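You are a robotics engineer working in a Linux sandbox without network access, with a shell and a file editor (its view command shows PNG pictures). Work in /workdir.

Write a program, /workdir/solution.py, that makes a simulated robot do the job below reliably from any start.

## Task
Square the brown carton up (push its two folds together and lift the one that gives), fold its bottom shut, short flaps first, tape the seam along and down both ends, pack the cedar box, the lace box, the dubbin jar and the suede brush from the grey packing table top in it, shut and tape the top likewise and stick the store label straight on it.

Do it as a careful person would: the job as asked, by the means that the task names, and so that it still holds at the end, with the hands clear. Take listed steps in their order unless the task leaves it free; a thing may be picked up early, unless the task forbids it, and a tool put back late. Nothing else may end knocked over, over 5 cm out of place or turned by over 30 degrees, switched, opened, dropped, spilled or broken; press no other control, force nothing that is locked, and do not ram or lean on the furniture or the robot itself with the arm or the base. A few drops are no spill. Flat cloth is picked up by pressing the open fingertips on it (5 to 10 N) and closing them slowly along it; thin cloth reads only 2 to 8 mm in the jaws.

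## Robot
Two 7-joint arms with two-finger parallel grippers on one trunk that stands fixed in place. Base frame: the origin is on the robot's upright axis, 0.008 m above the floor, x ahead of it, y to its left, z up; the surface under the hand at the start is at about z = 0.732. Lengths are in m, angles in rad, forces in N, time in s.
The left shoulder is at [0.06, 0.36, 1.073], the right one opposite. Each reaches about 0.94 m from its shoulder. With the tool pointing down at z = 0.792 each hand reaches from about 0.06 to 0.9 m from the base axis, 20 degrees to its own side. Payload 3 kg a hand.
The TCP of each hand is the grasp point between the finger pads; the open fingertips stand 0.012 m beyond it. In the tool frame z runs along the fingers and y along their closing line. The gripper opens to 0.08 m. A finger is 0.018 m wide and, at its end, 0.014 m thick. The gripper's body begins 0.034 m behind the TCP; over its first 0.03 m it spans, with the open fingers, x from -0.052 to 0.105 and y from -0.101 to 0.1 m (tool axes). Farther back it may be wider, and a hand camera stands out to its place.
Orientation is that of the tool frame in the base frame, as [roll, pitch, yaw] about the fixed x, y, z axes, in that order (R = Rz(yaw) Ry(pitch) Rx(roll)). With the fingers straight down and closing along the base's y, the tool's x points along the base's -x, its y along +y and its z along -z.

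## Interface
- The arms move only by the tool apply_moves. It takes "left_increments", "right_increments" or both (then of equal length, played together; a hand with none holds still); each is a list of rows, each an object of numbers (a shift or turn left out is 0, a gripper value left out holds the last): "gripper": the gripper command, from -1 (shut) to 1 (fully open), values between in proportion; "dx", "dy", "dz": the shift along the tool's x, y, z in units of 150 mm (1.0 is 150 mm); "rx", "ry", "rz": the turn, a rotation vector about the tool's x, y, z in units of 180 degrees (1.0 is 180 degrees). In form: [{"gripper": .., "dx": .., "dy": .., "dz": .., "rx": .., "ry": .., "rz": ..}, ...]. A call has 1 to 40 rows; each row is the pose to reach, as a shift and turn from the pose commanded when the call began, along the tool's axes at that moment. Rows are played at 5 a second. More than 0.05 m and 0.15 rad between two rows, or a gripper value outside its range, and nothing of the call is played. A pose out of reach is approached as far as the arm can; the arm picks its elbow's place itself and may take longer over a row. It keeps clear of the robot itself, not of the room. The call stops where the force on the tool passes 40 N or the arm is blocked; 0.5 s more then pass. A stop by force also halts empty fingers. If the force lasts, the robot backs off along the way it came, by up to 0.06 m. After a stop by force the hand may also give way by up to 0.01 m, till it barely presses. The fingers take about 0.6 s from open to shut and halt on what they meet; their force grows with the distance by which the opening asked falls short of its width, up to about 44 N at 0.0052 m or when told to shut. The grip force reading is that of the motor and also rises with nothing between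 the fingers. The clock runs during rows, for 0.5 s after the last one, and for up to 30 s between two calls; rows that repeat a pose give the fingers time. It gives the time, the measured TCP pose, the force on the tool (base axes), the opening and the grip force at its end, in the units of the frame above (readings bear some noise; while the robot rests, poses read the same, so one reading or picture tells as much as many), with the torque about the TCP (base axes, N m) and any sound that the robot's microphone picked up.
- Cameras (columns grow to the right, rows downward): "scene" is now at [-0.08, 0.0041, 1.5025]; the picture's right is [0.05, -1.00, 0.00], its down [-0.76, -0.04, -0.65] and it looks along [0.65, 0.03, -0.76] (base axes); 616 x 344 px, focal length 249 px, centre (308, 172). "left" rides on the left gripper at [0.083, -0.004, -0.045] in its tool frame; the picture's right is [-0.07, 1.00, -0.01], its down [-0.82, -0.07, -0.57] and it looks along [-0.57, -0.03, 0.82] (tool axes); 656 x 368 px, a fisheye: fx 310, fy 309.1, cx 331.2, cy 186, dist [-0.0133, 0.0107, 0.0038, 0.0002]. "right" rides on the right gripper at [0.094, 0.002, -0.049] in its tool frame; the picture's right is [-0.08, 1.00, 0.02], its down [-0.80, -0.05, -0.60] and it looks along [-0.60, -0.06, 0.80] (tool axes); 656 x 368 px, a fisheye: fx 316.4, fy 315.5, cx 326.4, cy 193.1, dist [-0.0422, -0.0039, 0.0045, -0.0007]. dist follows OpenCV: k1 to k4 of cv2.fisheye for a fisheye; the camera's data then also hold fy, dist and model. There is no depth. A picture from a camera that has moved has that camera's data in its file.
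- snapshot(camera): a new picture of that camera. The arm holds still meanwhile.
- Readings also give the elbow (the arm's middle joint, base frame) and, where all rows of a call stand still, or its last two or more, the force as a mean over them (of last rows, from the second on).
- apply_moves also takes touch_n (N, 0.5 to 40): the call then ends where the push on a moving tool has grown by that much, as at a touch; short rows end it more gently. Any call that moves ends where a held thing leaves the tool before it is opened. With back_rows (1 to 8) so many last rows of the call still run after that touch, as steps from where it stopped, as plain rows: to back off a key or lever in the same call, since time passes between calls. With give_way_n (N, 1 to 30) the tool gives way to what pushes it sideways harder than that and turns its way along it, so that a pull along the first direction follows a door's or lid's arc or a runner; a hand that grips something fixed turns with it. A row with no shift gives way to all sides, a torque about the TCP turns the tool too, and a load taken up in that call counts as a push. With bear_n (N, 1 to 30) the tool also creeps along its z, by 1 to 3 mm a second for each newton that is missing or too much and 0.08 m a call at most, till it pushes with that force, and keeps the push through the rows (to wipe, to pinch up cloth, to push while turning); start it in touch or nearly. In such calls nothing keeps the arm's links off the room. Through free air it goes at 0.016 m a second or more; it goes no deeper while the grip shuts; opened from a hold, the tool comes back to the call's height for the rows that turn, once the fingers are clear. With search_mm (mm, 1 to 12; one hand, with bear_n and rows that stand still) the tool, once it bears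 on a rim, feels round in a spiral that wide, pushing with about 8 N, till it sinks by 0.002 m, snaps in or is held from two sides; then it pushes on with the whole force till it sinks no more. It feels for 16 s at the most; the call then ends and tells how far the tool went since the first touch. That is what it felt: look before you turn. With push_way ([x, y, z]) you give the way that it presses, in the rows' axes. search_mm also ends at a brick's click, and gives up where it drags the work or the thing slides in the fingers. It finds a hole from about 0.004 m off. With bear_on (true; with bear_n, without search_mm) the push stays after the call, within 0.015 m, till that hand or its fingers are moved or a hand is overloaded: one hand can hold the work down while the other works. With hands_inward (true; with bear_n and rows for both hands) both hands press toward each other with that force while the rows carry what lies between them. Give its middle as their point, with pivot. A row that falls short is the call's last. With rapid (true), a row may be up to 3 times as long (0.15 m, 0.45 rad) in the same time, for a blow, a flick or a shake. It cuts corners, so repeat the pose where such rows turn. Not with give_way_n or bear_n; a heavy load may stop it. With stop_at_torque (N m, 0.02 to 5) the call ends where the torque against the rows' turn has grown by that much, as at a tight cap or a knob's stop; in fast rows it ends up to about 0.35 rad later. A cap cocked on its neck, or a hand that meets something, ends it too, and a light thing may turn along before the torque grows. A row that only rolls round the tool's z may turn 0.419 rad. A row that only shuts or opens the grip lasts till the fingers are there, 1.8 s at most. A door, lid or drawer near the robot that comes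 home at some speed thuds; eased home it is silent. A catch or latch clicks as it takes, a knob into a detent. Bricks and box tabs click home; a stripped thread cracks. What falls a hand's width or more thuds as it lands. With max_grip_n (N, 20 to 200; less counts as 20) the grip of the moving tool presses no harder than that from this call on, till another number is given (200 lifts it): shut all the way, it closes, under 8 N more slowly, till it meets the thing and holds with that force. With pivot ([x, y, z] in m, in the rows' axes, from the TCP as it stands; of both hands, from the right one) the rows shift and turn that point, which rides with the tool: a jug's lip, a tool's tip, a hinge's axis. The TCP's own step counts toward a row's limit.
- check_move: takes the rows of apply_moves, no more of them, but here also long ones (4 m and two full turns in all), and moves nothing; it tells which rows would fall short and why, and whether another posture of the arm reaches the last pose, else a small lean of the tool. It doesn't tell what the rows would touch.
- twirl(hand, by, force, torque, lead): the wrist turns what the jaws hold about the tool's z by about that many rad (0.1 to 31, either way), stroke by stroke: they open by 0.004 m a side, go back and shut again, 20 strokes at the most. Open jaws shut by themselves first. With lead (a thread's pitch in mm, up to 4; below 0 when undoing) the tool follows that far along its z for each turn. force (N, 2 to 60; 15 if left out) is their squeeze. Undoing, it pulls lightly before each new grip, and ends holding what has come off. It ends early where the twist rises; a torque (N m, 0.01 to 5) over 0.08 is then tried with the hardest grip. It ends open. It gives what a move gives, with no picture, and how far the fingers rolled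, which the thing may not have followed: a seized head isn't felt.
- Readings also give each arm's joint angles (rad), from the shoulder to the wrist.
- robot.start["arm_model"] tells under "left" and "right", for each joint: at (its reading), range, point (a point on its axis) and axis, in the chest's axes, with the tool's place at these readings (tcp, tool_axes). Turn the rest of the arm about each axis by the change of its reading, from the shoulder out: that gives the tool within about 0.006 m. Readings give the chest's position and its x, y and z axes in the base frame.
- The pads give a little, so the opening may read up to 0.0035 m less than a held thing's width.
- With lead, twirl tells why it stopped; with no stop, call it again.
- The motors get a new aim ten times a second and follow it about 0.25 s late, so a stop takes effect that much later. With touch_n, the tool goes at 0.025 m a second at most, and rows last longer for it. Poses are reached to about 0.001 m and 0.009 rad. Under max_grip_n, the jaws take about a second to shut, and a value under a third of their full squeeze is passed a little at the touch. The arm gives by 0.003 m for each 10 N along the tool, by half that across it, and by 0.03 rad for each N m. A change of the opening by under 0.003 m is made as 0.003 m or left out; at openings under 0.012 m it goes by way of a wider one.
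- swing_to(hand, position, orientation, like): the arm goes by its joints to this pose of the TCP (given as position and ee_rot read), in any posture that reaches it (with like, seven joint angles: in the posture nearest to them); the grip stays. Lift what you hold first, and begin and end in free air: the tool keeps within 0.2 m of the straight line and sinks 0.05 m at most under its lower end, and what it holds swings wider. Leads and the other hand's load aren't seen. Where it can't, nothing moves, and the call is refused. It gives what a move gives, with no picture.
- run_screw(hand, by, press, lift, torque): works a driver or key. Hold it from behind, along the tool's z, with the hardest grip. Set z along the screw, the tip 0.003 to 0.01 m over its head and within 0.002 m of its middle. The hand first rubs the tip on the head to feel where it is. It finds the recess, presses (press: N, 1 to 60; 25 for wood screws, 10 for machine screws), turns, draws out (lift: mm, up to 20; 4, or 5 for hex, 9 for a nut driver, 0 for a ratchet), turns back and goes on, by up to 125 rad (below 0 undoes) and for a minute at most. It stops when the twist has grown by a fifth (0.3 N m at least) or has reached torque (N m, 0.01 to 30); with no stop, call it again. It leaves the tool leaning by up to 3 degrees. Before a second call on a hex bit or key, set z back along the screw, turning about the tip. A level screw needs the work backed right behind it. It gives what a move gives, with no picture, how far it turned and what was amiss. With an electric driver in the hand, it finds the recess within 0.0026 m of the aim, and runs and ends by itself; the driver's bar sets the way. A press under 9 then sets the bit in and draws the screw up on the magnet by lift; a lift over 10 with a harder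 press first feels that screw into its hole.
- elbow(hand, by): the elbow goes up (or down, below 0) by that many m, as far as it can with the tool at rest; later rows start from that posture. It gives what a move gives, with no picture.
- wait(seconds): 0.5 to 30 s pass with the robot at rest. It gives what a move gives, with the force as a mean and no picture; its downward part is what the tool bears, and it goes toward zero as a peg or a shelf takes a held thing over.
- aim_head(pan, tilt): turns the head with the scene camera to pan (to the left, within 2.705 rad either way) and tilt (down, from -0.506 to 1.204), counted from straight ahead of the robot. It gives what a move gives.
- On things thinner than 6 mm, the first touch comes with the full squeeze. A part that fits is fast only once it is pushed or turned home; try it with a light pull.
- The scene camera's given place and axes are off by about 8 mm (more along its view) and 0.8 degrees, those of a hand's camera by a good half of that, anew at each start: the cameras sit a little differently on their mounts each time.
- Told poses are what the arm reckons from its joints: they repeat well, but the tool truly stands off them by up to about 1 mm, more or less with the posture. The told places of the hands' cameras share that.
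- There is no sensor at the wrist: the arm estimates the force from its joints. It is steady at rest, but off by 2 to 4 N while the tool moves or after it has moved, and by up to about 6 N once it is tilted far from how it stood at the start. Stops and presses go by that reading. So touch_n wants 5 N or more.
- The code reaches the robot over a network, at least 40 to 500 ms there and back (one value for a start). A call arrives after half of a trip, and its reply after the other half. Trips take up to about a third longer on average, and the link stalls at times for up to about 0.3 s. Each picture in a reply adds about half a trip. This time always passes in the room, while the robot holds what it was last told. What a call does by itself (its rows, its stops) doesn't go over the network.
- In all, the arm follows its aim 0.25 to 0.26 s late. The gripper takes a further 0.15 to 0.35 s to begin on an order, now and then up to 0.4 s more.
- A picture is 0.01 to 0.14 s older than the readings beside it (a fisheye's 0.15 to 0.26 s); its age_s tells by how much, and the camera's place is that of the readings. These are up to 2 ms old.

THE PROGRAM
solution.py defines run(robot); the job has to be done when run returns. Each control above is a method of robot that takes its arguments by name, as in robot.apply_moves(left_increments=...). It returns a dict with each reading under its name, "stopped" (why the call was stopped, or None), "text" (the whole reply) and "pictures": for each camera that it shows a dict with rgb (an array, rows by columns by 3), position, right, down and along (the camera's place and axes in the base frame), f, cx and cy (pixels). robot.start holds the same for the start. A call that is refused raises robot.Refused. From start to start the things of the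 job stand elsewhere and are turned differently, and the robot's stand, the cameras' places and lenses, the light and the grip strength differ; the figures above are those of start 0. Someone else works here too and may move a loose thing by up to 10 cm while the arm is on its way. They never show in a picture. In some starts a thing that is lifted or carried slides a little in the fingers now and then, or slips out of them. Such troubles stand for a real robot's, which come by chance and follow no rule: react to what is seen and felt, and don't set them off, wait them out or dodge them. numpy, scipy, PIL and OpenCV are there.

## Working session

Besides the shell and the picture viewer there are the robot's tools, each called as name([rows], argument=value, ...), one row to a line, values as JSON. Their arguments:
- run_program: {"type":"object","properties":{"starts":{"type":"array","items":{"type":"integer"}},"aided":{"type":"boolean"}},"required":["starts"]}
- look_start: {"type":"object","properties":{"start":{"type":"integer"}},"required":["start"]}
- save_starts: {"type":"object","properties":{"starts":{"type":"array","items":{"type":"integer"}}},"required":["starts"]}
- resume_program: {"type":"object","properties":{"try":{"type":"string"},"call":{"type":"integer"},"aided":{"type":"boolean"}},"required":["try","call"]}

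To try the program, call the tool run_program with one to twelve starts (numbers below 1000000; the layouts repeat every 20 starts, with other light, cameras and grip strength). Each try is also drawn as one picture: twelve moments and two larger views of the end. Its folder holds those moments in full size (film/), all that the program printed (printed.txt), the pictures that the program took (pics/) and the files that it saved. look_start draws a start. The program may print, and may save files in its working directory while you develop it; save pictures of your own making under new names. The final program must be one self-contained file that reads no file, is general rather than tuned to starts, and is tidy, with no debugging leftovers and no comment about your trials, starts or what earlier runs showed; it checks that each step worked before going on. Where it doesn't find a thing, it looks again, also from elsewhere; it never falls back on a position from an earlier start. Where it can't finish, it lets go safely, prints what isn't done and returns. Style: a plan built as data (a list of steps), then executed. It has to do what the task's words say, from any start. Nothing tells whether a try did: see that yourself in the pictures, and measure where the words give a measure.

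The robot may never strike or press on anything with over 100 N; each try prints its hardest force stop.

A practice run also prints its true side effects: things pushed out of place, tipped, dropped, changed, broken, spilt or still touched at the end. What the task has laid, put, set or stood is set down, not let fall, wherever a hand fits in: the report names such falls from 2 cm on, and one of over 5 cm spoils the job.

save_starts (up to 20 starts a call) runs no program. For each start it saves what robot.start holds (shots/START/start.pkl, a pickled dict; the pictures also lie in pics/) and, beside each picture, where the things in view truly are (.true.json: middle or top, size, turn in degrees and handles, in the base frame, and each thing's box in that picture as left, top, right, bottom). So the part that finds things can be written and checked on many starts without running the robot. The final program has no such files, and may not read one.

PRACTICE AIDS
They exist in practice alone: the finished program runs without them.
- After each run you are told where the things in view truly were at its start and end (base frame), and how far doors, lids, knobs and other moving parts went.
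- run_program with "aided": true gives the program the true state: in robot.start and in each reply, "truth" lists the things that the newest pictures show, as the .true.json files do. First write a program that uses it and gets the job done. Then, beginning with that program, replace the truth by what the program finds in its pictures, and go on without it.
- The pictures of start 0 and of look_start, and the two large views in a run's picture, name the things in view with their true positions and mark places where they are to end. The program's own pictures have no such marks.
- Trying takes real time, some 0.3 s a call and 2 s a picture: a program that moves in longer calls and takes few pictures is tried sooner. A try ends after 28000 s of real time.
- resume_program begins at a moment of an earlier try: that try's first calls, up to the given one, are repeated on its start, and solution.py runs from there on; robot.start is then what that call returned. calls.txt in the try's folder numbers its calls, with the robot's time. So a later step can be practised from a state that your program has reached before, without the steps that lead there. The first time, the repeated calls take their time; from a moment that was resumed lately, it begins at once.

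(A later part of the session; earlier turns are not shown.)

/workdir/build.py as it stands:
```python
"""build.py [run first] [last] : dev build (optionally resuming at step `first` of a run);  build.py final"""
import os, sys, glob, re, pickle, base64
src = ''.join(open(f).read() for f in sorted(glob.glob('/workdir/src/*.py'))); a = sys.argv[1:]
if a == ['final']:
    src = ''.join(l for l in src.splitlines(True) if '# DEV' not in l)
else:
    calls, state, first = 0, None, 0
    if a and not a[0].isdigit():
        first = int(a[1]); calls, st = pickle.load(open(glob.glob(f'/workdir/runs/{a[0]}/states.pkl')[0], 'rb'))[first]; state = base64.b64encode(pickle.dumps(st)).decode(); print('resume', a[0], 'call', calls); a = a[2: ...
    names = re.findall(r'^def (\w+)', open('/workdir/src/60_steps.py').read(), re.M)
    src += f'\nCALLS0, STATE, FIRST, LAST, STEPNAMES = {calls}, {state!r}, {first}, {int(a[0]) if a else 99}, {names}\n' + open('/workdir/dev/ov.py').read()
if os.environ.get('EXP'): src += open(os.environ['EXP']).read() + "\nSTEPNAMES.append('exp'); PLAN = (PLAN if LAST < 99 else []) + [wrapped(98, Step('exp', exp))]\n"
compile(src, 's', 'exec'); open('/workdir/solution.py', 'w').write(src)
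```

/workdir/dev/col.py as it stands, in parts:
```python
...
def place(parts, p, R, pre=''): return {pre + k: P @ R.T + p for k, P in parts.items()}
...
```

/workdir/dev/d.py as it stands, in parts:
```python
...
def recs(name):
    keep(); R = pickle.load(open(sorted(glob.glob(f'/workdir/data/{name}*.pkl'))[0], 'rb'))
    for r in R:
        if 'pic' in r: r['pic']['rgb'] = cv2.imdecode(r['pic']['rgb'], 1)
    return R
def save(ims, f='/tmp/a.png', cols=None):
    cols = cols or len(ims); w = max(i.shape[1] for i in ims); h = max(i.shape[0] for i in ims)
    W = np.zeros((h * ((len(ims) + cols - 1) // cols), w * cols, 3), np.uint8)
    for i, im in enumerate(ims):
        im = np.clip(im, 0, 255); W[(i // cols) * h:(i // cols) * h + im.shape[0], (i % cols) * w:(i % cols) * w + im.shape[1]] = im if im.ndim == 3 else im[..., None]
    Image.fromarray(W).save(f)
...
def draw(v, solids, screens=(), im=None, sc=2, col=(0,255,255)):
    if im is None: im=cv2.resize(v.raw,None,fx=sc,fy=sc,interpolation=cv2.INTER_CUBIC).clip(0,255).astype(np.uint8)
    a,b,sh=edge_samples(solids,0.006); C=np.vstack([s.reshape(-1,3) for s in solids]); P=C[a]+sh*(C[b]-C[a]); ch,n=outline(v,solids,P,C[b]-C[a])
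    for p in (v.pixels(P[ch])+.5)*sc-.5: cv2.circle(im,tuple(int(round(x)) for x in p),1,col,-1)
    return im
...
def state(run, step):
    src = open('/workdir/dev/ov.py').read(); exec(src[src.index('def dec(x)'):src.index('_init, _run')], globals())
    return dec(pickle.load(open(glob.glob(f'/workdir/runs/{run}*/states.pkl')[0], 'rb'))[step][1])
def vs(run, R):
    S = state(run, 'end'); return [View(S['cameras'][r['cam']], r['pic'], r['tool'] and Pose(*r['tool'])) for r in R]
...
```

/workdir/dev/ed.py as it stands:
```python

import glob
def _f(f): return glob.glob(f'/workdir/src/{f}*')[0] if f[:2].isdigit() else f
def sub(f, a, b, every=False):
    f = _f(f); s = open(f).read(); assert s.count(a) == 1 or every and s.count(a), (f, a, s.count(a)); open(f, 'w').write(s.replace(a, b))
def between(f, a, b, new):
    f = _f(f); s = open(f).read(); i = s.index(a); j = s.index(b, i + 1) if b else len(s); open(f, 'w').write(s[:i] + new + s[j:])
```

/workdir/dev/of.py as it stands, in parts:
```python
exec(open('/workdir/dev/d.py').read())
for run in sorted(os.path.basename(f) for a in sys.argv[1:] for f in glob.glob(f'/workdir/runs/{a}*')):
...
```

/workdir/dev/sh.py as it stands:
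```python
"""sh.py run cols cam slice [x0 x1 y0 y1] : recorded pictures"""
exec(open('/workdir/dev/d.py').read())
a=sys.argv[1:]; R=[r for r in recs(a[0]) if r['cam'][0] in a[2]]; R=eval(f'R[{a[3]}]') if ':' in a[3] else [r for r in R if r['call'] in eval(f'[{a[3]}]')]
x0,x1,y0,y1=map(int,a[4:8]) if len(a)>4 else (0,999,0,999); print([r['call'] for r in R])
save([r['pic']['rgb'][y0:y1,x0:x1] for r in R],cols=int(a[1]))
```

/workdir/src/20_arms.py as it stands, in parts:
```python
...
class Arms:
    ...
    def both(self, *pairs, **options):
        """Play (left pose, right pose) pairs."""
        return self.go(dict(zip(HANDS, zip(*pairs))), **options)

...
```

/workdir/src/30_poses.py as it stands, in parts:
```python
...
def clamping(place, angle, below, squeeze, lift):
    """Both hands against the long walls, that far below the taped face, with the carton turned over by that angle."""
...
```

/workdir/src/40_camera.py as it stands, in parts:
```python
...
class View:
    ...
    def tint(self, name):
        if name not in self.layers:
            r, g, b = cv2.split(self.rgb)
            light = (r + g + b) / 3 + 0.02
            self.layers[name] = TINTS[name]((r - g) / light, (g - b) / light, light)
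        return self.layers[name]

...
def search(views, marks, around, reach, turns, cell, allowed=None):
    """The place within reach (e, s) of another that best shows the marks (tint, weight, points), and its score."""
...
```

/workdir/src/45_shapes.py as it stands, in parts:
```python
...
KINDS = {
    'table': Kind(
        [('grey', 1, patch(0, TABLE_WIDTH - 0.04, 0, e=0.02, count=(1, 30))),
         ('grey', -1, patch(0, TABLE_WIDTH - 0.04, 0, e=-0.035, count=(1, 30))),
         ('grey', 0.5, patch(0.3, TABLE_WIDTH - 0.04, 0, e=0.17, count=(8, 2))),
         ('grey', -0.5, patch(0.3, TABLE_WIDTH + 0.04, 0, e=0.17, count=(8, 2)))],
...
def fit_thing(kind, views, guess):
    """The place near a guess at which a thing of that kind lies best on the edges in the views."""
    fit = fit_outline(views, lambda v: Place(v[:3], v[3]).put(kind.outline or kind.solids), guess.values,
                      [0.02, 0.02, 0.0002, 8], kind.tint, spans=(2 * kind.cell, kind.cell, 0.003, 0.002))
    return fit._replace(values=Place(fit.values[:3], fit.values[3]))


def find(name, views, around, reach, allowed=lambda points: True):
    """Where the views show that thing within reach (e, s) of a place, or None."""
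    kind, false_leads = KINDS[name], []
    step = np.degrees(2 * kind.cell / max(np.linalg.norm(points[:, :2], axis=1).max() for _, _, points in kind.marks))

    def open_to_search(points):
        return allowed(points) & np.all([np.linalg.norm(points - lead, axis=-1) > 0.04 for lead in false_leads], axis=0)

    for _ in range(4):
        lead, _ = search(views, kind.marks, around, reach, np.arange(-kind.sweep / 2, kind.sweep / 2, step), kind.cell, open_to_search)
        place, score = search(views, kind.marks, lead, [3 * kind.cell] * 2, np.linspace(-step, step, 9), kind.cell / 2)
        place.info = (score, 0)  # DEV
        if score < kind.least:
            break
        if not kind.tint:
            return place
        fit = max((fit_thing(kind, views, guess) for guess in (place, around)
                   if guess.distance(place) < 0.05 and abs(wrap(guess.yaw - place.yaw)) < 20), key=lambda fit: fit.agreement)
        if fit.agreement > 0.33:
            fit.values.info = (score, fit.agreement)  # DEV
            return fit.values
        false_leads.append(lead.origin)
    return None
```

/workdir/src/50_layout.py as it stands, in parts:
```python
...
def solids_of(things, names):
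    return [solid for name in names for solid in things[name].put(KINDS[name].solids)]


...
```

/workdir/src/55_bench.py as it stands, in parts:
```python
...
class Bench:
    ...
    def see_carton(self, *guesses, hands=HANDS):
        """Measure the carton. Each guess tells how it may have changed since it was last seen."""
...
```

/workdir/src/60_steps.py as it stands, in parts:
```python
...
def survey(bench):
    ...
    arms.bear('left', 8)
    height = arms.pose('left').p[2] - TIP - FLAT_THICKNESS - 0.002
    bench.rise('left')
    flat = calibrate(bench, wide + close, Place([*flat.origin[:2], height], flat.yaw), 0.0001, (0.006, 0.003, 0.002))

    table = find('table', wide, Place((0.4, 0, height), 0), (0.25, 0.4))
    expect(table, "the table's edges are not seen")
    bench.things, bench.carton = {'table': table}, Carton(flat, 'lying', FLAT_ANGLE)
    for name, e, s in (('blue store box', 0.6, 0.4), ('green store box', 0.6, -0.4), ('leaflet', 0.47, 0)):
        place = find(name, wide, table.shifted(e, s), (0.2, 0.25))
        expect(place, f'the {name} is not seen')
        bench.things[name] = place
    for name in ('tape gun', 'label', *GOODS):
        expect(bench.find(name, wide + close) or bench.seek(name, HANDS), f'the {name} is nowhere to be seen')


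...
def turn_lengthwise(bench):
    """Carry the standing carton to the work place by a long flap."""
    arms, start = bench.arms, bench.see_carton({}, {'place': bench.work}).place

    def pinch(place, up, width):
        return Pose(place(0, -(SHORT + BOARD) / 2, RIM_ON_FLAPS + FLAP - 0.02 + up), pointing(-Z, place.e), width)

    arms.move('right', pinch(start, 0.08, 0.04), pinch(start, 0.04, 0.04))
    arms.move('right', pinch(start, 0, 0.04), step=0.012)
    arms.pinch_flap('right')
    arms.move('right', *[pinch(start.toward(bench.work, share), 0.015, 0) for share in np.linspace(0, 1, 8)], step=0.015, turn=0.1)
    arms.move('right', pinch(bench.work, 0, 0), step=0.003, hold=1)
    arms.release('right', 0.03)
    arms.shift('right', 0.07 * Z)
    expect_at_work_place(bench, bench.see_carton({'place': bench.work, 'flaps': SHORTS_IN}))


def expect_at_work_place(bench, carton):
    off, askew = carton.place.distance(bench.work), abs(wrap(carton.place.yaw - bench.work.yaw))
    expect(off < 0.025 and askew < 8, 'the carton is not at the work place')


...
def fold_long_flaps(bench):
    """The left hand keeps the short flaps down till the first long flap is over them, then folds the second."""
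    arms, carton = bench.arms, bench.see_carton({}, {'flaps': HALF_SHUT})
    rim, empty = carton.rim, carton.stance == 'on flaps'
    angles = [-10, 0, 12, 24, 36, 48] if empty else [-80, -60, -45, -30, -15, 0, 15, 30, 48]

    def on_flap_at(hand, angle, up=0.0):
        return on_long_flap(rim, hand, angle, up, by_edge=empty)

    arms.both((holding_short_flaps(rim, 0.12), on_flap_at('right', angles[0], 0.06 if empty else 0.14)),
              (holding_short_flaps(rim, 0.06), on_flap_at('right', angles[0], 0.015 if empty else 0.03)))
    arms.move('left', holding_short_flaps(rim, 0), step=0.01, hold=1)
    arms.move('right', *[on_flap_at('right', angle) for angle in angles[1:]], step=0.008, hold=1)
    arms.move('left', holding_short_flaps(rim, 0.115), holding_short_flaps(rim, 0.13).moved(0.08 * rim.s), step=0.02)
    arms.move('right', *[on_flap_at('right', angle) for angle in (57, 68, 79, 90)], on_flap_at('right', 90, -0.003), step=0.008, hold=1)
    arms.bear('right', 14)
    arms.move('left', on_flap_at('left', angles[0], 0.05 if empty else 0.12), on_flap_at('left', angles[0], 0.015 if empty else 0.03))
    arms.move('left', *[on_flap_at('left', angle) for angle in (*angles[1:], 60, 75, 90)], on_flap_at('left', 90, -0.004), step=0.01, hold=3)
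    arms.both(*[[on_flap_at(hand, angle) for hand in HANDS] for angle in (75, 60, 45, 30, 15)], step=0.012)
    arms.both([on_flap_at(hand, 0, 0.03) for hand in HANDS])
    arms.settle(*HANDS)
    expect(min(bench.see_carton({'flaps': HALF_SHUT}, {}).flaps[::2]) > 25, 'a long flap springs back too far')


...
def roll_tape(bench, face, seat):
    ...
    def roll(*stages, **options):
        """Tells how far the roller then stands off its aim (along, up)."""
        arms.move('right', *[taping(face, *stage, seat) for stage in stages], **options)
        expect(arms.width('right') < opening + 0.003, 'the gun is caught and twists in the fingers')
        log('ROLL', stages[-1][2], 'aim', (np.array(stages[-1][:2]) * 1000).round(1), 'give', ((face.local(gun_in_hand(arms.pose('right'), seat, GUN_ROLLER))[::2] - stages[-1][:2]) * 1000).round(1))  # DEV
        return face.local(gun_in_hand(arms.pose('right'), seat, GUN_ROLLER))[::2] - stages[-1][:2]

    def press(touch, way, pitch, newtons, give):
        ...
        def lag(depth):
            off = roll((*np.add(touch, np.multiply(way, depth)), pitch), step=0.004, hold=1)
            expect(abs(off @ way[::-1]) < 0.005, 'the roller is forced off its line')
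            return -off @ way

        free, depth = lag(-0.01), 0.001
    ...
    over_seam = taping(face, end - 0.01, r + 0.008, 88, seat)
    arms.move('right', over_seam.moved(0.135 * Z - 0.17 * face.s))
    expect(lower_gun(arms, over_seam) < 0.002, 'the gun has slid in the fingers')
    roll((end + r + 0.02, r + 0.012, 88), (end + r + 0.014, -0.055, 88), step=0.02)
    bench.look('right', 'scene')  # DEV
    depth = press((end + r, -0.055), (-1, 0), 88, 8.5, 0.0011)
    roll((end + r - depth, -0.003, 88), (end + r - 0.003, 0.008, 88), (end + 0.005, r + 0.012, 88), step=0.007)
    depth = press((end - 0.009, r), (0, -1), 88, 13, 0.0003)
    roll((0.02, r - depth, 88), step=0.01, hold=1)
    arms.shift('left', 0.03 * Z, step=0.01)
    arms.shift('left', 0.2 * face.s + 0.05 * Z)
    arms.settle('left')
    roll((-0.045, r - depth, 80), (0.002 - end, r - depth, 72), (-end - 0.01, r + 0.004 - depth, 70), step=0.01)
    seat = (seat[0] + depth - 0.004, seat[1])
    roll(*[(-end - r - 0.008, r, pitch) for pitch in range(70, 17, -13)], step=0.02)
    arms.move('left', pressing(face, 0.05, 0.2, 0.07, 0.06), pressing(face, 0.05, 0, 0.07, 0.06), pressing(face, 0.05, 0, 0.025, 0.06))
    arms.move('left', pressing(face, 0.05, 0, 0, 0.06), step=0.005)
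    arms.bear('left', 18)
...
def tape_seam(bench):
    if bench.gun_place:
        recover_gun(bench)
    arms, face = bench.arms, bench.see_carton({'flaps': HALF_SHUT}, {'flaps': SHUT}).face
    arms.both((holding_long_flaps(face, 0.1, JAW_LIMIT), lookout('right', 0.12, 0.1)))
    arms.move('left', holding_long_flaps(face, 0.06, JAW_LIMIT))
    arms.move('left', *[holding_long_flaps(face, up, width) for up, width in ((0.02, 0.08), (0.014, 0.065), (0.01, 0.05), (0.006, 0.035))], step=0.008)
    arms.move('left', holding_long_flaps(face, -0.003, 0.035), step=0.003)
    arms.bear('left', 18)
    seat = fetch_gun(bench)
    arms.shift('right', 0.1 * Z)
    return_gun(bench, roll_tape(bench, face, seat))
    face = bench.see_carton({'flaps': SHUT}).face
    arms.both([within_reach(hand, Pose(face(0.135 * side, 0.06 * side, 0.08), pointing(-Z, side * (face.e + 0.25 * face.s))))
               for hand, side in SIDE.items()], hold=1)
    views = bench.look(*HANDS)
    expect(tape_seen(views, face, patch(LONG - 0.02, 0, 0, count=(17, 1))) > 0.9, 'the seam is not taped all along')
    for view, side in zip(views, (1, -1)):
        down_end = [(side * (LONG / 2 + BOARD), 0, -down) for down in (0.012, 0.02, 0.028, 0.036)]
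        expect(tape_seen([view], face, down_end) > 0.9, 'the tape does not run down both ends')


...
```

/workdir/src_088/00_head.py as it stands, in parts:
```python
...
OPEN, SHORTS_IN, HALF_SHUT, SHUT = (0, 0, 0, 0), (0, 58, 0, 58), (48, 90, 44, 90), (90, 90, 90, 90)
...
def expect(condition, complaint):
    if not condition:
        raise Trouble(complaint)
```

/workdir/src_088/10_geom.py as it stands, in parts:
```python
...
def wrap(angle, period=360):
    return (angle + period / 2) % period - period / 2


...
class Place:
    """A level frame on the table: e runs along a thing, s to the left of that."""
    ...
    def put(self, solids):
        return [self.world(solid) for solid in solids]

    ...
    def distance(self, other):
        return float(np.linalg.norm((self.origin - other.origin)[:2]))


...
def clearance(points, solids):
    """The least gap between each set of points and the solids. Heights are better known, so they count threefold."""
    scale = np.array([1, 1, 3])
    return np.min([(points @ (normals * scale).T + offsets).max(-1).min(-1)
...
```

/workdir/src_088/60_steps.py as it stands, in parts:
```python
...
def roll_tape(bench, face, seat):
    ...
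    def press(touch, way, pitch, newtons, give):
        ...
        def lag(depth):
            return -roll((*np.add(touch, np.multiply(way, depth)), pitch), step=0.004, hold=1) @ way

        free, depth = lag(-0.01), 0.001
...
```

```bash
cd /workdir && cat > /tmp/e.py <<'E'
exec(open('dev/ed.py').read())
sub('60', """            off = roll((*np.add(touch, np.multiply(way, depth)), pitch), step=0.004, hold=1)
            expect(abs(off @ way[::-1]) < 0.005, 'the roller is forced off its line')
            return -off @ way
""", """            return -roll((*np.add(touch, np.multiply(way, depth)), pitch), step=0.004, hold=1) @ way
""")
sub('60', """    roll((0.02, r - depth, 88), step=0.01, hold=1)
""", """    expect(roll((end - 0.009, r - depth, 88))[0] < 0.004, 'the roller slides off the far edge')
    roll((0.02, r - depth, 88), step=0.01, hold=1)
""")
sub('60', """    expect_at_work_place(bench, bench.see_carton({'place': bench.work, 'flaps': SHORTS_IN}))


def expect_at_work_place(bench, carton):
    off, askew = carton.place.distance(bench.work), abs(wrap(carton.place.yaw - bench.work.yaw))
    expect(off < 0.025 and askew < 8, 'the carton is not at the work place')
""", """    expect(bench.see_carton({'place': bench.work, 'flaps': SHORTS_IN}).place.near(bench.work, 0.025, 8), 'the carton is not at the work place')


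def carton_at_work_place(bench, *guesses):
    \"\"\"Measure the carton; if it has been pushed off the work place, carry it back between both hands first.\"\"\"
    arms, carton = bench.arms, bench.see_carton(*guesses)
    if carton.place.near(bench.work, 0.028, 10) or min(carton.flaps) < -20:
        return carton
    hold = (180, 0.088) if carton.stance == 'upright' else (0, 0.025)
    arms.both(clamping(carton.place, *hold, -0.06, 0.15), clamping(carton.place, *hold, -0.015, 0), step=0.03)
    arms.both(*[clamping(carton.place, *hold, 0.0045, lift) for lift in (0, 0.006)],
              *[clamping(bench.work, *hold, *stage) for stage in ((0.0045, 0.006), (0.0045, 0), (-0.015, 0))], step=0.003, turn=0.03)
    arms.both(clamping(bench.work, *hold, -0.025, 0.02), clamping(bench.work, *hold, -0.06, 0.15))
    return bench.see_carton({'place': bench.work})
""")
sub('60', "arms, carton = bench.arms, bench.see_carton({}, {'flaps': HALF_SHUT})", "arms, carton = bench.arms, carton_at_work_place(bench, {}, {'flaps': HALF_SHUT})")
sub('60', "arms, face = bench.arms, bench.see_carton({'flaps': HALF_SHUT}, {'flaps': SHUT}).face", "arms, face = bench.arms, carton_at_work_place(bench, {'flaps': HALF_SHUT}, {'flaps': SHUT}).face")
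E
python3 /tmp/e.py; grep -n 'distance(' src/*.py | grep wrap | cut -c1-200; sed -n '/^class Place/,/^ORIGIN/p' src/10_geom.py
```

```text
src/45_shapes.py:173:                   if guess.distance(place) < 0.05 and abs(wrap(guess.yaw - place.yaw)) < 20), key=lambda fit: fit.agreement)
src/50_layout.py:154:             + 3 * place.distance(work) + (wrap(place.yaw + 85) / 40) ** 4 + 0.4 * (place is not flat)
src/50_layout.py:155:             + place.distance(flat) + abs(wrap(place.yaw - flat.yaw)) / 200 for place in places]
src/50_layout.py:205:    spots.sort(key=lambda spot: (work.local(spot.origin)[1] < 0, spot.distance(place) + abs(wrap(spot.yaw - place.yaw)) / 2000))
src/55_bench.py:111:                if not (place and place.distance(expected) < 0.02 and abs(wrap(place.yaw - expected.yaw)) < 15):
src/60_steps.py:143:        if flat.distance(goal) < 0.008 and abs(wrap(flat.yaw - goal.yaw)) < 3:
src/60_steps.py:177:    expect(carton.place.distance(tube) < 0.05 and abs(wrap(carton.place.yaw - tube.yaw)) < 20, 'the carton slipped')
src/60_steps.py:378:        if proper and proper.distance(bench.gun_place) < 0.04 and abs(wrap(proper.yaw - home.yaw)) < 20:
class Place:
    """A level frame on the table: e runs along a thing, s to the left of that."""

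    def __init__(self, origin, yaw):
        self.origin, self.yaw = np.array(origin, float), float(yaw)
        self.e = np.array([cos(yaw), sin(yaw), 0.0])
        self.s = np.array([-sin(yaw), cos(yaw), 0.0])
        self.axes = np.array([self.e, self.s, Z])
        self.values = np.array([*self.origin, self.yaw])

    def __call__(self, e=0.0, s=0.0, z=0.0):
        return self.origin + e * self.e + s * self.s + z * Z

    def world(self, points):
        return self.origin + np.asarray(points) @ self.axes

    def put(self, solids):
        return [self.world(solid) for solid in solids]

    def local(self, points):
        return (np.asarray(points) - self.origin) @ self.axes.T

    def shifted(self, e=0.0, s=0.0, z=0.0, turn=0.0):
        return Place(self(e, s, z), self.yaw + turn)

    def toward(self, other, share, turn_share=None):
        turn = wrap(other.yaw - self.yaw) * (share if turn_share is None else turn_share)
        return Place(self.origin + share * (other.origin - self.origin), self.yaw + turn)

    def distance(self, other):
        return float(np.linalg.norm((self.origin - other.origin)[:2]))


ORIGIN = Place((0, 0, 0), 0)
```

```bash
cd /workdir && cat > /tmp/e.py <<'E'
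exec(open('dev/ed.py').read())
sub('10', """        return float(np.linalg.norm((self.origin - other.origin)[:2]))
""", """        return float(np.linalg.norm((self.origin - other.origin)[:2]))

    def near(self, other, distance, turn):
        return self.distance(other) < distance and abs(wrap(self.yaw - other.yaw)) < turn
""")
sub('45', "guess.distance(place) < 0.05 and abs(wrap(guess.yaw - place.yaw)) < 20", "guess.near(place, 0.05, 20)")
sub('55', "place.distance(expected) < 0.02 and abs(wrap(place.yaw - expected.yaw)) < 15", "place.near(expected, 0.02, 15)")
sub('60', "flat.distance(goal) < 0.008 and abs(wrap(flat.yaw - goal.yaw)) < 3", "flat.near(goal, 0.008, 3)")
sub('60', "carton.place.distance(tube) < 0.05 and abs(wrap(carton.place.yaw - tube.yaw)) < 20", "carton.place.near(tube, 0.05, 20)")
sub('60', "proper.distance(bench.gun_place) < 0.04 and abs(wrap(proper.yaw - home.yaw)) < 20", "proper.near(bench.gun_place, 0.04, 20)")
E
python3 /tmp/e.py; python3 build.py 096_start138 8 8; sed -n '/^STEP 13/,/^STEP 14/p' runs/096_start138/log.txt | sed -E 's/ r \[[^]]*\] F\[[^]]*\] w[0-9.]+//' | cut -c1-110 | sed -n '9,48p'
```

```text
resume 096_start138 call 159
FIND lace box [ 0.679  0.602 72.632] [0.83 0.73] [0. 1.]
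FAIL Trouble('the hand has no room at the lace box') [2121, 1896, 1425, 1404, 1324, 1421, 65]
  #413 t873 L0 l* [0.62  0.581 1.059] F[1 0 0] w79.8 
  #414 t876 L0 l [0.62  0.581 1.059] F[0 0 0] w79.8 r* [ 0.381 -0.469  1.194] F[ 1  0 -1] w79.4 
  #415 t877 L0 l* [0.62  0.581 1.083] F[ 0 -1  0] w79.8 
  #416 t881 L0 l* [0.38  0.471 1.149] F[2 1 0] w79.8 
  #417 t882 L0 l [0.379 0.47  1.151] F[0 2 0] w79.8 
  #418 t883 L0 l [0.379 0.47  1.151] F[0 1 0] w79.8 r* [ 0.381 -0.469  1.153] F[ 0 -1  2] w79.4 
  #419 t884 L0 l [0.379 0.47  1.151] F[0 1 1] w79.8 
STEP 13 pack the lace box @419
  #420 t886 L1424 l [0.379 0.47  1.151] F[0 1 1] w79.8 r* [ 0.38  -0.47   1.151] F[-1  0  2] w79.4 
  #421 t891 L1404 l* [0.677 0.595 0.874] F[ 0 -1  2] w79.8 
FIND lace box [ 0.678  0.603 72.718] [0.68 0.88] [-1.  2.]
  #423 t893 L1404 l* [0.675 0.595 0.804] F[0 0 2] w79.8 
FIND lace box none
  #425 t896 L1404 l* [0.676 0.596 1.022] F[1 0 1] w79.8 
FIND lace box none
  #427 t898 L1404 l* [0.676 0.596 1.022] F[2 0 2] w79.8 
  #428 t901 L1404 l* [0.379 0.47  1.15 ] F[ 1  0 -1] w79.8 
FIND lace box [ 0.681  0.6   71.793] [0.52 0.7 ] [ 2. -1.]
  #431 t906 L1404 l* [0.645 0.803 1.064] F[0 0 0] w79.8 
FIND lace box [ 0.678  0.599 72.578] [0.73 0.69] [-1. -2.]
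  #434 t914 L1404 l* [0.676 0.591 0.875] F[ 0 -1  1] w79.8 
FIND lace box [ 0.679  0.603 72.441] [0.67 1.  ] [-0.  2.]
  #436 t917 L1404 l* [0.676 0.596 0.804] F[-2  1  1] w79.8 
FIND lace box none
  #438 t919 L1404 l* [0.677 0.595 1.023] F[-2  0  1] w79.8 
FIND lace box none
  #440 t924 L1404 l* [0.379 0.47  1.149] F[1 0 0] w79.8 
FIND lace box [ 0.679  0.6   72.268] [0.55 0.71] [ 0. -1.]
  #443 t928 L1404 l* [0.647 0.805 1.063] F[0 0 1] w79.8 
FIND lace box [ 0.677  0.6   72.682] [0.72 0.69] [-2. -1.]
  #446 t937 L1404 l* [0.675 0.593 0.874] F[1 0 1] w79.8 
FIND lace box [ 0.677  0.6   73.435] [0.66 0.64] [-2. -1.]
  #448 t939 L1404 l* [0.675 0.593 0.804] F[0 0 1] w79.8 J7:0.07 
FIND lace box none
  #450 t942 L1404 l* [0.674 0.592 1.022] F[0 1 0] w79.8 
FIND lace box none
  #452 t943 L1404 l* [0.674 0.592 1.023] F[ 0 -1  1] w79.8 
  #453 t948 L1404 l* [0.379 0.471 1.149] F[1 0 1] w79.8 
```

```bash
cd /workdir && cat > /tmp/t.py <<'E'
exec(open('/workdir/dev/d.py').read())
run='096_start138'; R=[r for r in recs(run) if r['cam']=='left' and r['call'] in (422,424)]; V=vs(run,R); S=state(run,13); ims=[]
near=Place([0.678,0.603,S['work'].origin[2]],72.7); k=KINDS['lace box']
for r,v in zip(R,V):
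    v.raw=r['pic']['rgb'].astype(np.float32)
    p,s=search([v],k.marks,near,(0.13,0.13),np.arange(-90,90,7),k.cell); print(p.values,s)
    p,s=search([v],k.marks,near,(0.015,0.015),np.arange(-7,8,2),k.cell/2); f=fit_thing(k,[v],p); print(p.values,s,f.agreement,f.values.values, fit_thing(k,[v],near).agreement)
    ims+=[draw(v,near.put(k.solids),sc=1), v.tint('blue')*255]
print(clearance(near.origin+0.004*Z, solids_of(S['things'],['blue store box'])) if 0 else S['things']['blue store box'].values)
save(ims,cols=2)
E
python3 /tmp/t.py
```

```text
[ 0.678   0.603   0.7323 66.7   ] 0.45433324575424194
[ 0.678   0.603   0.7323 71.7   ] 0.6815199255943298 0.875 [ 0.6782  0.6028  0.7322 72.7387] 0.875
[ 0.6944  0.5717  0.7323 10.7   ] 0.190827414393425
[ 0.6758  0.5958  0.7323 73.7   ] 0.4128330647945404 0.7916666666666666 [ 0.679   0.6047  0.7315 72.    ] 0.7916666666666666
[ 0.8372  0.7488  0.7323 16.8255]
```

View /tmp/a.png

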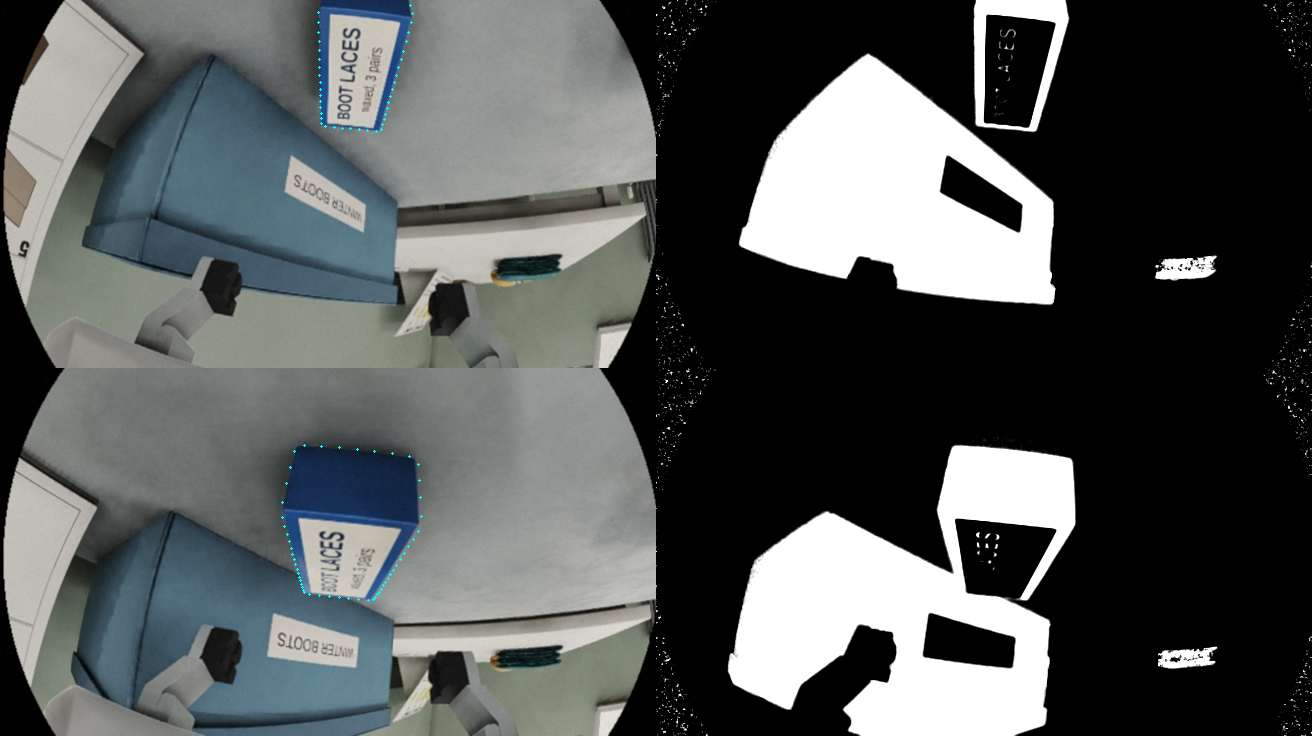

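resume_program(try="096_start138", call=159, aided=true)

```text
start 138: the program ran to its end; ended at 317 s after 0 calls; force stops 1, the hardest at 53 N; side effects: none; picture: runs/097_start138/film.png
truly, at the start (base frame, m): brown carton middle [0.603, 0.359, 0.734], turned -67.0 degrees; cedar box middle [0.501, 0.753, 0.75], turned 26.0 degrees; brown carton inside top [0.562, 0.342, 0.81], turned -67.0 degrees; lace box middle [0.61, 0.561, 0.745], turned -102.0 degrees; dubbin jar middle [0.423, 0.525, 0.754], turned -81.0 degrees; suede brush middle [0.36, 0.639, 0.748], turned 148.0 degrees; store label middle [0.725, -0.202, 0.807], turned -43.0 degrees; brown carton back bottom flap middle [0.579, 0.186, 0.743], turned to 0.0 degrees (shut 90.0, open 0.0); red tape gun middle [0.625, 0.023, 0.761], turned -8.0 degrees; brown carton back wall middle [0.661, 0.221, 0.743], turned to 178.0 degrees (shut 90.0, open 0.0); brown carton front bottom flap middle [0.521, 0.325, 0.734], turned to 0.0 degrees (shut 90.0, open 0.0); brown carton left bottom flap middle [0.511, 0.359, 0.74], turned to 0.0 degrees (shut 90.0, open 0.0); brown carton back top flap middle [0.743, 0.255, 0.743], turned to 0.0 degrees (shut 90.0, open 0.0); brown carton left wall middle [0.59, 0.391, 0.74], turned to 2.0 degrees (shut 90.0, open 0.0); label feeder middle [0.751, -0.175, 0.769], turned -43.0 degrees
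truly, at the end (base frame, m): brown carton middle [0.532, 0.164, 0.858], turned 13.0 degrees; cedar box middle [0.501, 0.753, 0.75], turned 26.0 degrees; brown carton inside top [0.515, 0.239, 0.903], turned 13.0 degrees; lace box middle [0.622, 0.585, 0.745], turned -106.0 degrees; dubbin jar middle [0.481, 0.572, 0.754], turned -78.0 degrees; suede brush middle [0.36, 0.639, 0.748], turned 148.0 degrees; store label middle [0.725, -0.202, 0.807], turned -43.0 degrees; brown carton back bottom flap middle [0.511, 0.289, 0.935], turned to 46.6 degrees (shut 90.0, open 0.0); brown carton front bottom flap middle [0.526, 0.194, 0.932], turned to 52.5 degrees (shut 90.0, open 0.0); brown carton back wall middle [0.505, 0.316, 0.858], turned to 92.5 degrees (shut 90.0, open 0.0); brown carton left bottom flap middle [0.447, 0.222, 0.906], turned to 88.7 degrees (shut 90.0, open 0.0); brown carton right bottom flap middle [0.59, 0.258, 0.906], turned to 88.6 degrees (shut 90.0, open 0.0); brown carton left wall middle [0.41, 0.216, 0.858], turned to 87.5 degrees (shut 90.0, open 0.0); brown carton right wall middle [0.628, 0.265, 0.858], turned to 87.5 degrees (shut 90.0, open 0.0); brown carton back top flap middle [0.506, 0.31, 0.769], turned to 8.4 degrees (shut 90.0, open 0.0); brown carton front top flap middle [0.533, 0.161, 0.77], turned to -4.9 degrees (shut 90.0, open 0.0)
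truly, parts that move: brown carton back bottom flap turns from 90 (shut) to 0 (open) degrees: 0 at the start, -2.1 to 90.3 on the way, 46.6 at the end; brown carton back wall turns from 90 (shut) to 0 (open) degrees: 178 at the start, 52.8 to 178 on the way, 92.5 at the end; brown carton front bottom flap turns from 90 (shut) to 0 (open) degrees: 0 at the start, -2.4 to 90.3 on the way, 52.5 at the end; brown carton left bottom flap turns from 90 (shut) to 0 (open) degrees: 0 at the start, 0 to 101.1 on the way, 88.7 at the end; brown carton back top flap turns from 90 (shut) to 0 (open) degrees: 0 at the start, 0 to 19.8 on the way, 8.4 at the end; brown carton left wall turns from 90 (shut) to 0 (open) degrees: 2 at the start, 2 to 127.2 on the way, 87.5 at the end; brown carton left top flap turns from 90 (shut) to 0 (open) degrees: 0 at the start, -0.2 to 0 on the way, -0.2 at the end; brown carton front top flap turns from 90 (shut) to 0 (open) degrees: 0 at the start, -19.8 to 0.4 on the way, -4.9 at the end
The carton is packed, taped and labelled.
```

```bash
cd /workdir && cat > /tmp/e.py <<'E'
exec(open('dev/ed.py').read())
sub('45', """        place, score = search(views, kind.marks, lead, [3 * kind.cell] * 2, np.linspace(-step, step, 9), kind.cell / 2)
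""", """        place, score = max((search(views, kind.marks, start, [3 * kind.cell] * 2, np.linspace(-step, step, 9), kind.cell / 2, limit)
                            for start, limit in ((lead, None), (around, open_to_search))), key=lambda found: found[1])
""")
sub('45', "false_leads.append(lead.origin)", "false_leads.append(place.origin)")
E
python3 /tmp/e.py; python3 build.py 096_start138 8 9
```

```text
resume 096_start138 call 159
```

resume_program(try="096_start138", call=159, aided=true)

```text
start 138: the program ran to its end; ended at 490 s after 78 calls; force stops 0; side effects: none; picture: runs/098_start138/film.png
truly, at the start (base frame, m): brown carton middle [0.603, 0.359, 0.734], turned -67.0 degrees; cedar box middle [0.501, 0.753, 0.75], turned 26.0 degrees; brown carton inside top [0.562, 0.342, 0.81], turned -67.0 degrees; lace box middle [0.61, 0.561, 0.745], turned -102.0 degrees; dubbin jar middle [0.423, 0.525, 0.754], turned -81.0 degrees; suede brush middle [0.36, 0.639, 0.748], turned 148.0 degrees; store label middle [0.725, -0.202, 0.807], turned -43.0 degrees; brown carton back bottom flap middle [0.579, 0.186, 0.743], turned to 0.0 degrees (shut 90.0, open 0.0); red tape gun middle [0.625, 0.023, 0.761], turned -8.0 degrees; brown carton back wall middle [0.661, 0.221, 0.743], turned to 178.0 degrees (shut 90.0, open 0.0); brown carton front bottom flap middle [0.521, 0.325, 0.734], turned to 0.0 degrees (shut 90.0, open 0.0); brown carton left bottom flap middle [0.511, 0.359, 0.74], turned to 0.0 degrees (shut 90.0, open 0.0); brown carton back top flap middle [0.743, 0.255, 0.743], turned to 0.0 degrees (shut 90.0, open 0.0); brown carton left wall middle [0.59, 0.391, 0.74], turned to 2.0 degrees (shut 90.0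, open 0.0); label feeder middle [0.751, -0.175, 0.769], turned -43.0 degrees
truly, at the end (base frame, m): brown carton middle [0.503, 0.139, 0.858], turned 12.0 degrees; cedar box middle [0.501, 0.753, 0.75], turned 26.0 degrees; brown carton inside top [0.487, 0.214, 0.902], turned 12.0 degrees; lace box middle [0.622, 0.585, 0.745], turned -106.0 degrees; dubbin jar middle [0.481, 0.572, 0.754], turned -78.0 degrees; suede brush middle [0.36, 0.639, 0.748], turned 148.0 degrees; store label middle [0.725, -0.202, 0.807], turned -43.0 degrees; brown carton right bottom flap middle [0.562, 0.232, 0.905], turned to 90.0 degrees (shut 90.0, open 0.0); brown carton left bottom flap middle [0.419, 0.197, 0.905], turned to 90.0 degrees (shut 90.0, open 0.0); brown carton right wall middle [0.6, 0.239, 0.858], turned to 87.4 degrees (shut 90.0, open 0.0); brown carton left wall middle [0.381, 0.191, 0.858], turned to 87.4 degrees (shut 90.0, open 0.0); brown carton back bottom flap middle [0.485, 0.253, 0.908], turned to 90.3 degrees (shut 90.0, open 0.0); brown carton front bottom flap middle [0.495, 0.176, 0.908], turned to 90.3 degrees (shut 90.0, open 0.0); brown carton back wall middle [0.477, 0.29, 0.858], turned to 92.6 degrees (shut 90.0, open 0.0); brown carton right top flap middle [0.599, 0.238, 0.773], turned to 0.3 degrees (shut 90.0, open 0.0); brown carton left top flap middle [0.381, 0.191, 0.773], turned to -0.2 degrees (shut 90.0, open 0.0)
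truly, parts that move: brown carton back bottom flap turns from 90 (shut) to 0 (open) degrees: 0 at the start, 0 to 90.3 on the way, 90.3 at the end; brown carton back wall turns from 90 (shut) to 0 (open) degrees: 178 at the start, 92.5 to 178 on the way, 92.6 at the end; brown carton front bottom flap turns from 90 (shut) to 0 (open) degrees: 0 at the start, 0 to 90.3 on the way, 90.3 at the end; brown carton left bottom flap turns from 90 (shut) to 0 (open) degrees: 0 at the start, 0 to 90 on the way, 90 at the end; brown carton back top flap turns from 90 (shut) to 0 (open) degrees: 0 at the start, 0 to 9.7 on the way, 9 at the end; brown carton left wall turns from 90 (shut) to 0 (open) degrees: 2 at the start, 2 to 87.5 on the way, 87.4 at the end; brown carton right bottom flap turns from 90 (shut) to 0 (open) degrees: 88.6 at the start, 88.6 to 90 on the way, 90 at the end; brown carton right wall turns from 90 (shut) to 0 (open) degrees: 87.5 at the start, 87.4 to 87.5 on the way, 87.4 at the end
The carton is packed, taped and labelled.
```

```bash
cd /workdir && head -14 runs/098_start138/log.txt | cut -c1-150; grep -E '^(ROLL|TAPE|FAIL)' runs/098_start138/log.txt | cut -c1-150; python3 dev/sh.py 098_start138 2 lr -2:
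```

```text
STEP 8 tape the bottom @159
  #160 t319 L1581 l* [0.52  0.468 1.063] F[ 2  0 -2] w80.1 r* [0.519 0.009 1.062] F[ 0 -3  0] w79.8 
CARTON on flaps [0.519 0.239] 13.7 87.7 [62 90 46 90] agr 0.69 0.55 0.69 0.55 | true [0.518 0.24  0.858] yaw 13.0 tilt 90 bbf=47 bw=92 fbf=52 ftf=-5 l
  #164 t325 L1585 l* [0.444 0.331 0.89 ] F[ 1  1 -1] w80.1 r* [0.496 0.123 0.89 ] F[ 0  2 -6] w79.8 
  #165 t333 L1586 l* [0.418 0.305 0.889] F[ 2 -1  0] w80.1 r* [0.464 0.095 0.889] F[-1  2 -8] w79.8 
  #166 t335 L1588 l* [0.409 0.348 1.039] F[ 1  1 -2] w80.1 r* [0.473 0.05  1.04 ] F[ 0  2 -7] w79.8 
  #167 t338 L1589 l* [0.49  0.439 1.063] F[ 0 -1 -1] w80.1 r* [ 0.49  -0.019  1.062] F[-1  0 -2] w79.8 
CARTON on flaps [0.49  0.209] 12.8 87.6 [59 90 46 90] agr 0.68 0.68 | true [0.49  0.21  0.858] yaw 12.0 tilt 90 bbf=46 btf=8 bw=93 fbf=52 ftf=-5 lbf=8
  #171 t343 L1817 l* [0.428 0.195 1.023] F[1 0 1] w80.1 r* [ 0.5   -0.37   1.149] F[-1  1  1] w79.8 
  #172 t344 L1818 l* [0.427 0.195 0.984] F[0 0 0] w80.1 r [ 0.499 -0.37   1.149] F[0 1 1] w79.8 
  #173 t347 L1819 l* [0.428 0.195 0.932] F[-1  0  8] w35.0 r [ 0.499 -0.37   1.149] F[1 0 2] w79.8 
  #174 t348 L1820 l* [0.428 0.194 0.924] F[-2  1 14] w34.7 r [ 0.499 -0.37   1.149] F[1 0 1] w79.8 
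  #175 t350 L1821 l* [0.428 0.194 0.924] F[-3  1 17] w34.7 r [ 0.499 -0.37   1.149] F[1 0 1] w79.8 
  #176 t354 L1409 l [0.428 0.194 0.924] F[-3  0 17] w34.7 r* [0.577 0.013 0.966] F[ 1 -2  0] w79.8 
ROLL 88 aim [140. -55.] give [1.2 0.5]
ROLL 88 aim [136. -55.] give [0.6 1.4]
ROLL 88 aim [125. -55.] give [1.4 1. ]
ROLL 88 aim [115.4 -55. ] give [10.2  0.3]
ROLL 88 aim [118.5  24.5] give [0.4 0.3]
ROLL 88 aim [104.5  22.5] give [0.8 0.8]
ROLL 88 aim [104.5  11.5] give [0.5 0.5]
ROLL 88 aim [104.5   6.3] give [0.4 2.3]
ROLL 88 aim [104.5   3.8] give [0.3 4.7]
ROLL 88 aim [104.5   3.8] give [0.3 4.7]
ROLL 88 aim [20.   3.8] give [0.1 5.3]
ROLL 70 aim [-123.5    7.8] give [ 0.7 -0.2]
ROLL 18 aim [-134.    12.5] give [ 0.4 -2.1]
ROLL 18 aim [-138.   -6.] give [0.1 0.4]
ROLL 18 aim [-136.   -6.] give [0.6 0.4]
ROLL 18 aim [-125.   -6.] give [-3.2 -3. ]
ROLL 18 aim [-124.5   -6. ] give [-3.6 -3. ]
ROLL 18 aim [-123.5  -50. ] give [-3.7 -2. ]
ROLL 40 aim [-138.   40.] give [1.1 0.3]
ROLL 80 aim [50. 70.] give [0.9 0.1]
TAPE [0.68 0.72 0.76 0.73 0.8  0.77 0.75 0.73 0.67 0.64 0.63 0.61 0.66 0.65 0.63 0.65 0.47]
TAPE [0.42 0.44 0.47 0.45]
TAPE [0.72 0.7  0.74 0.68]
[236, 237]
```

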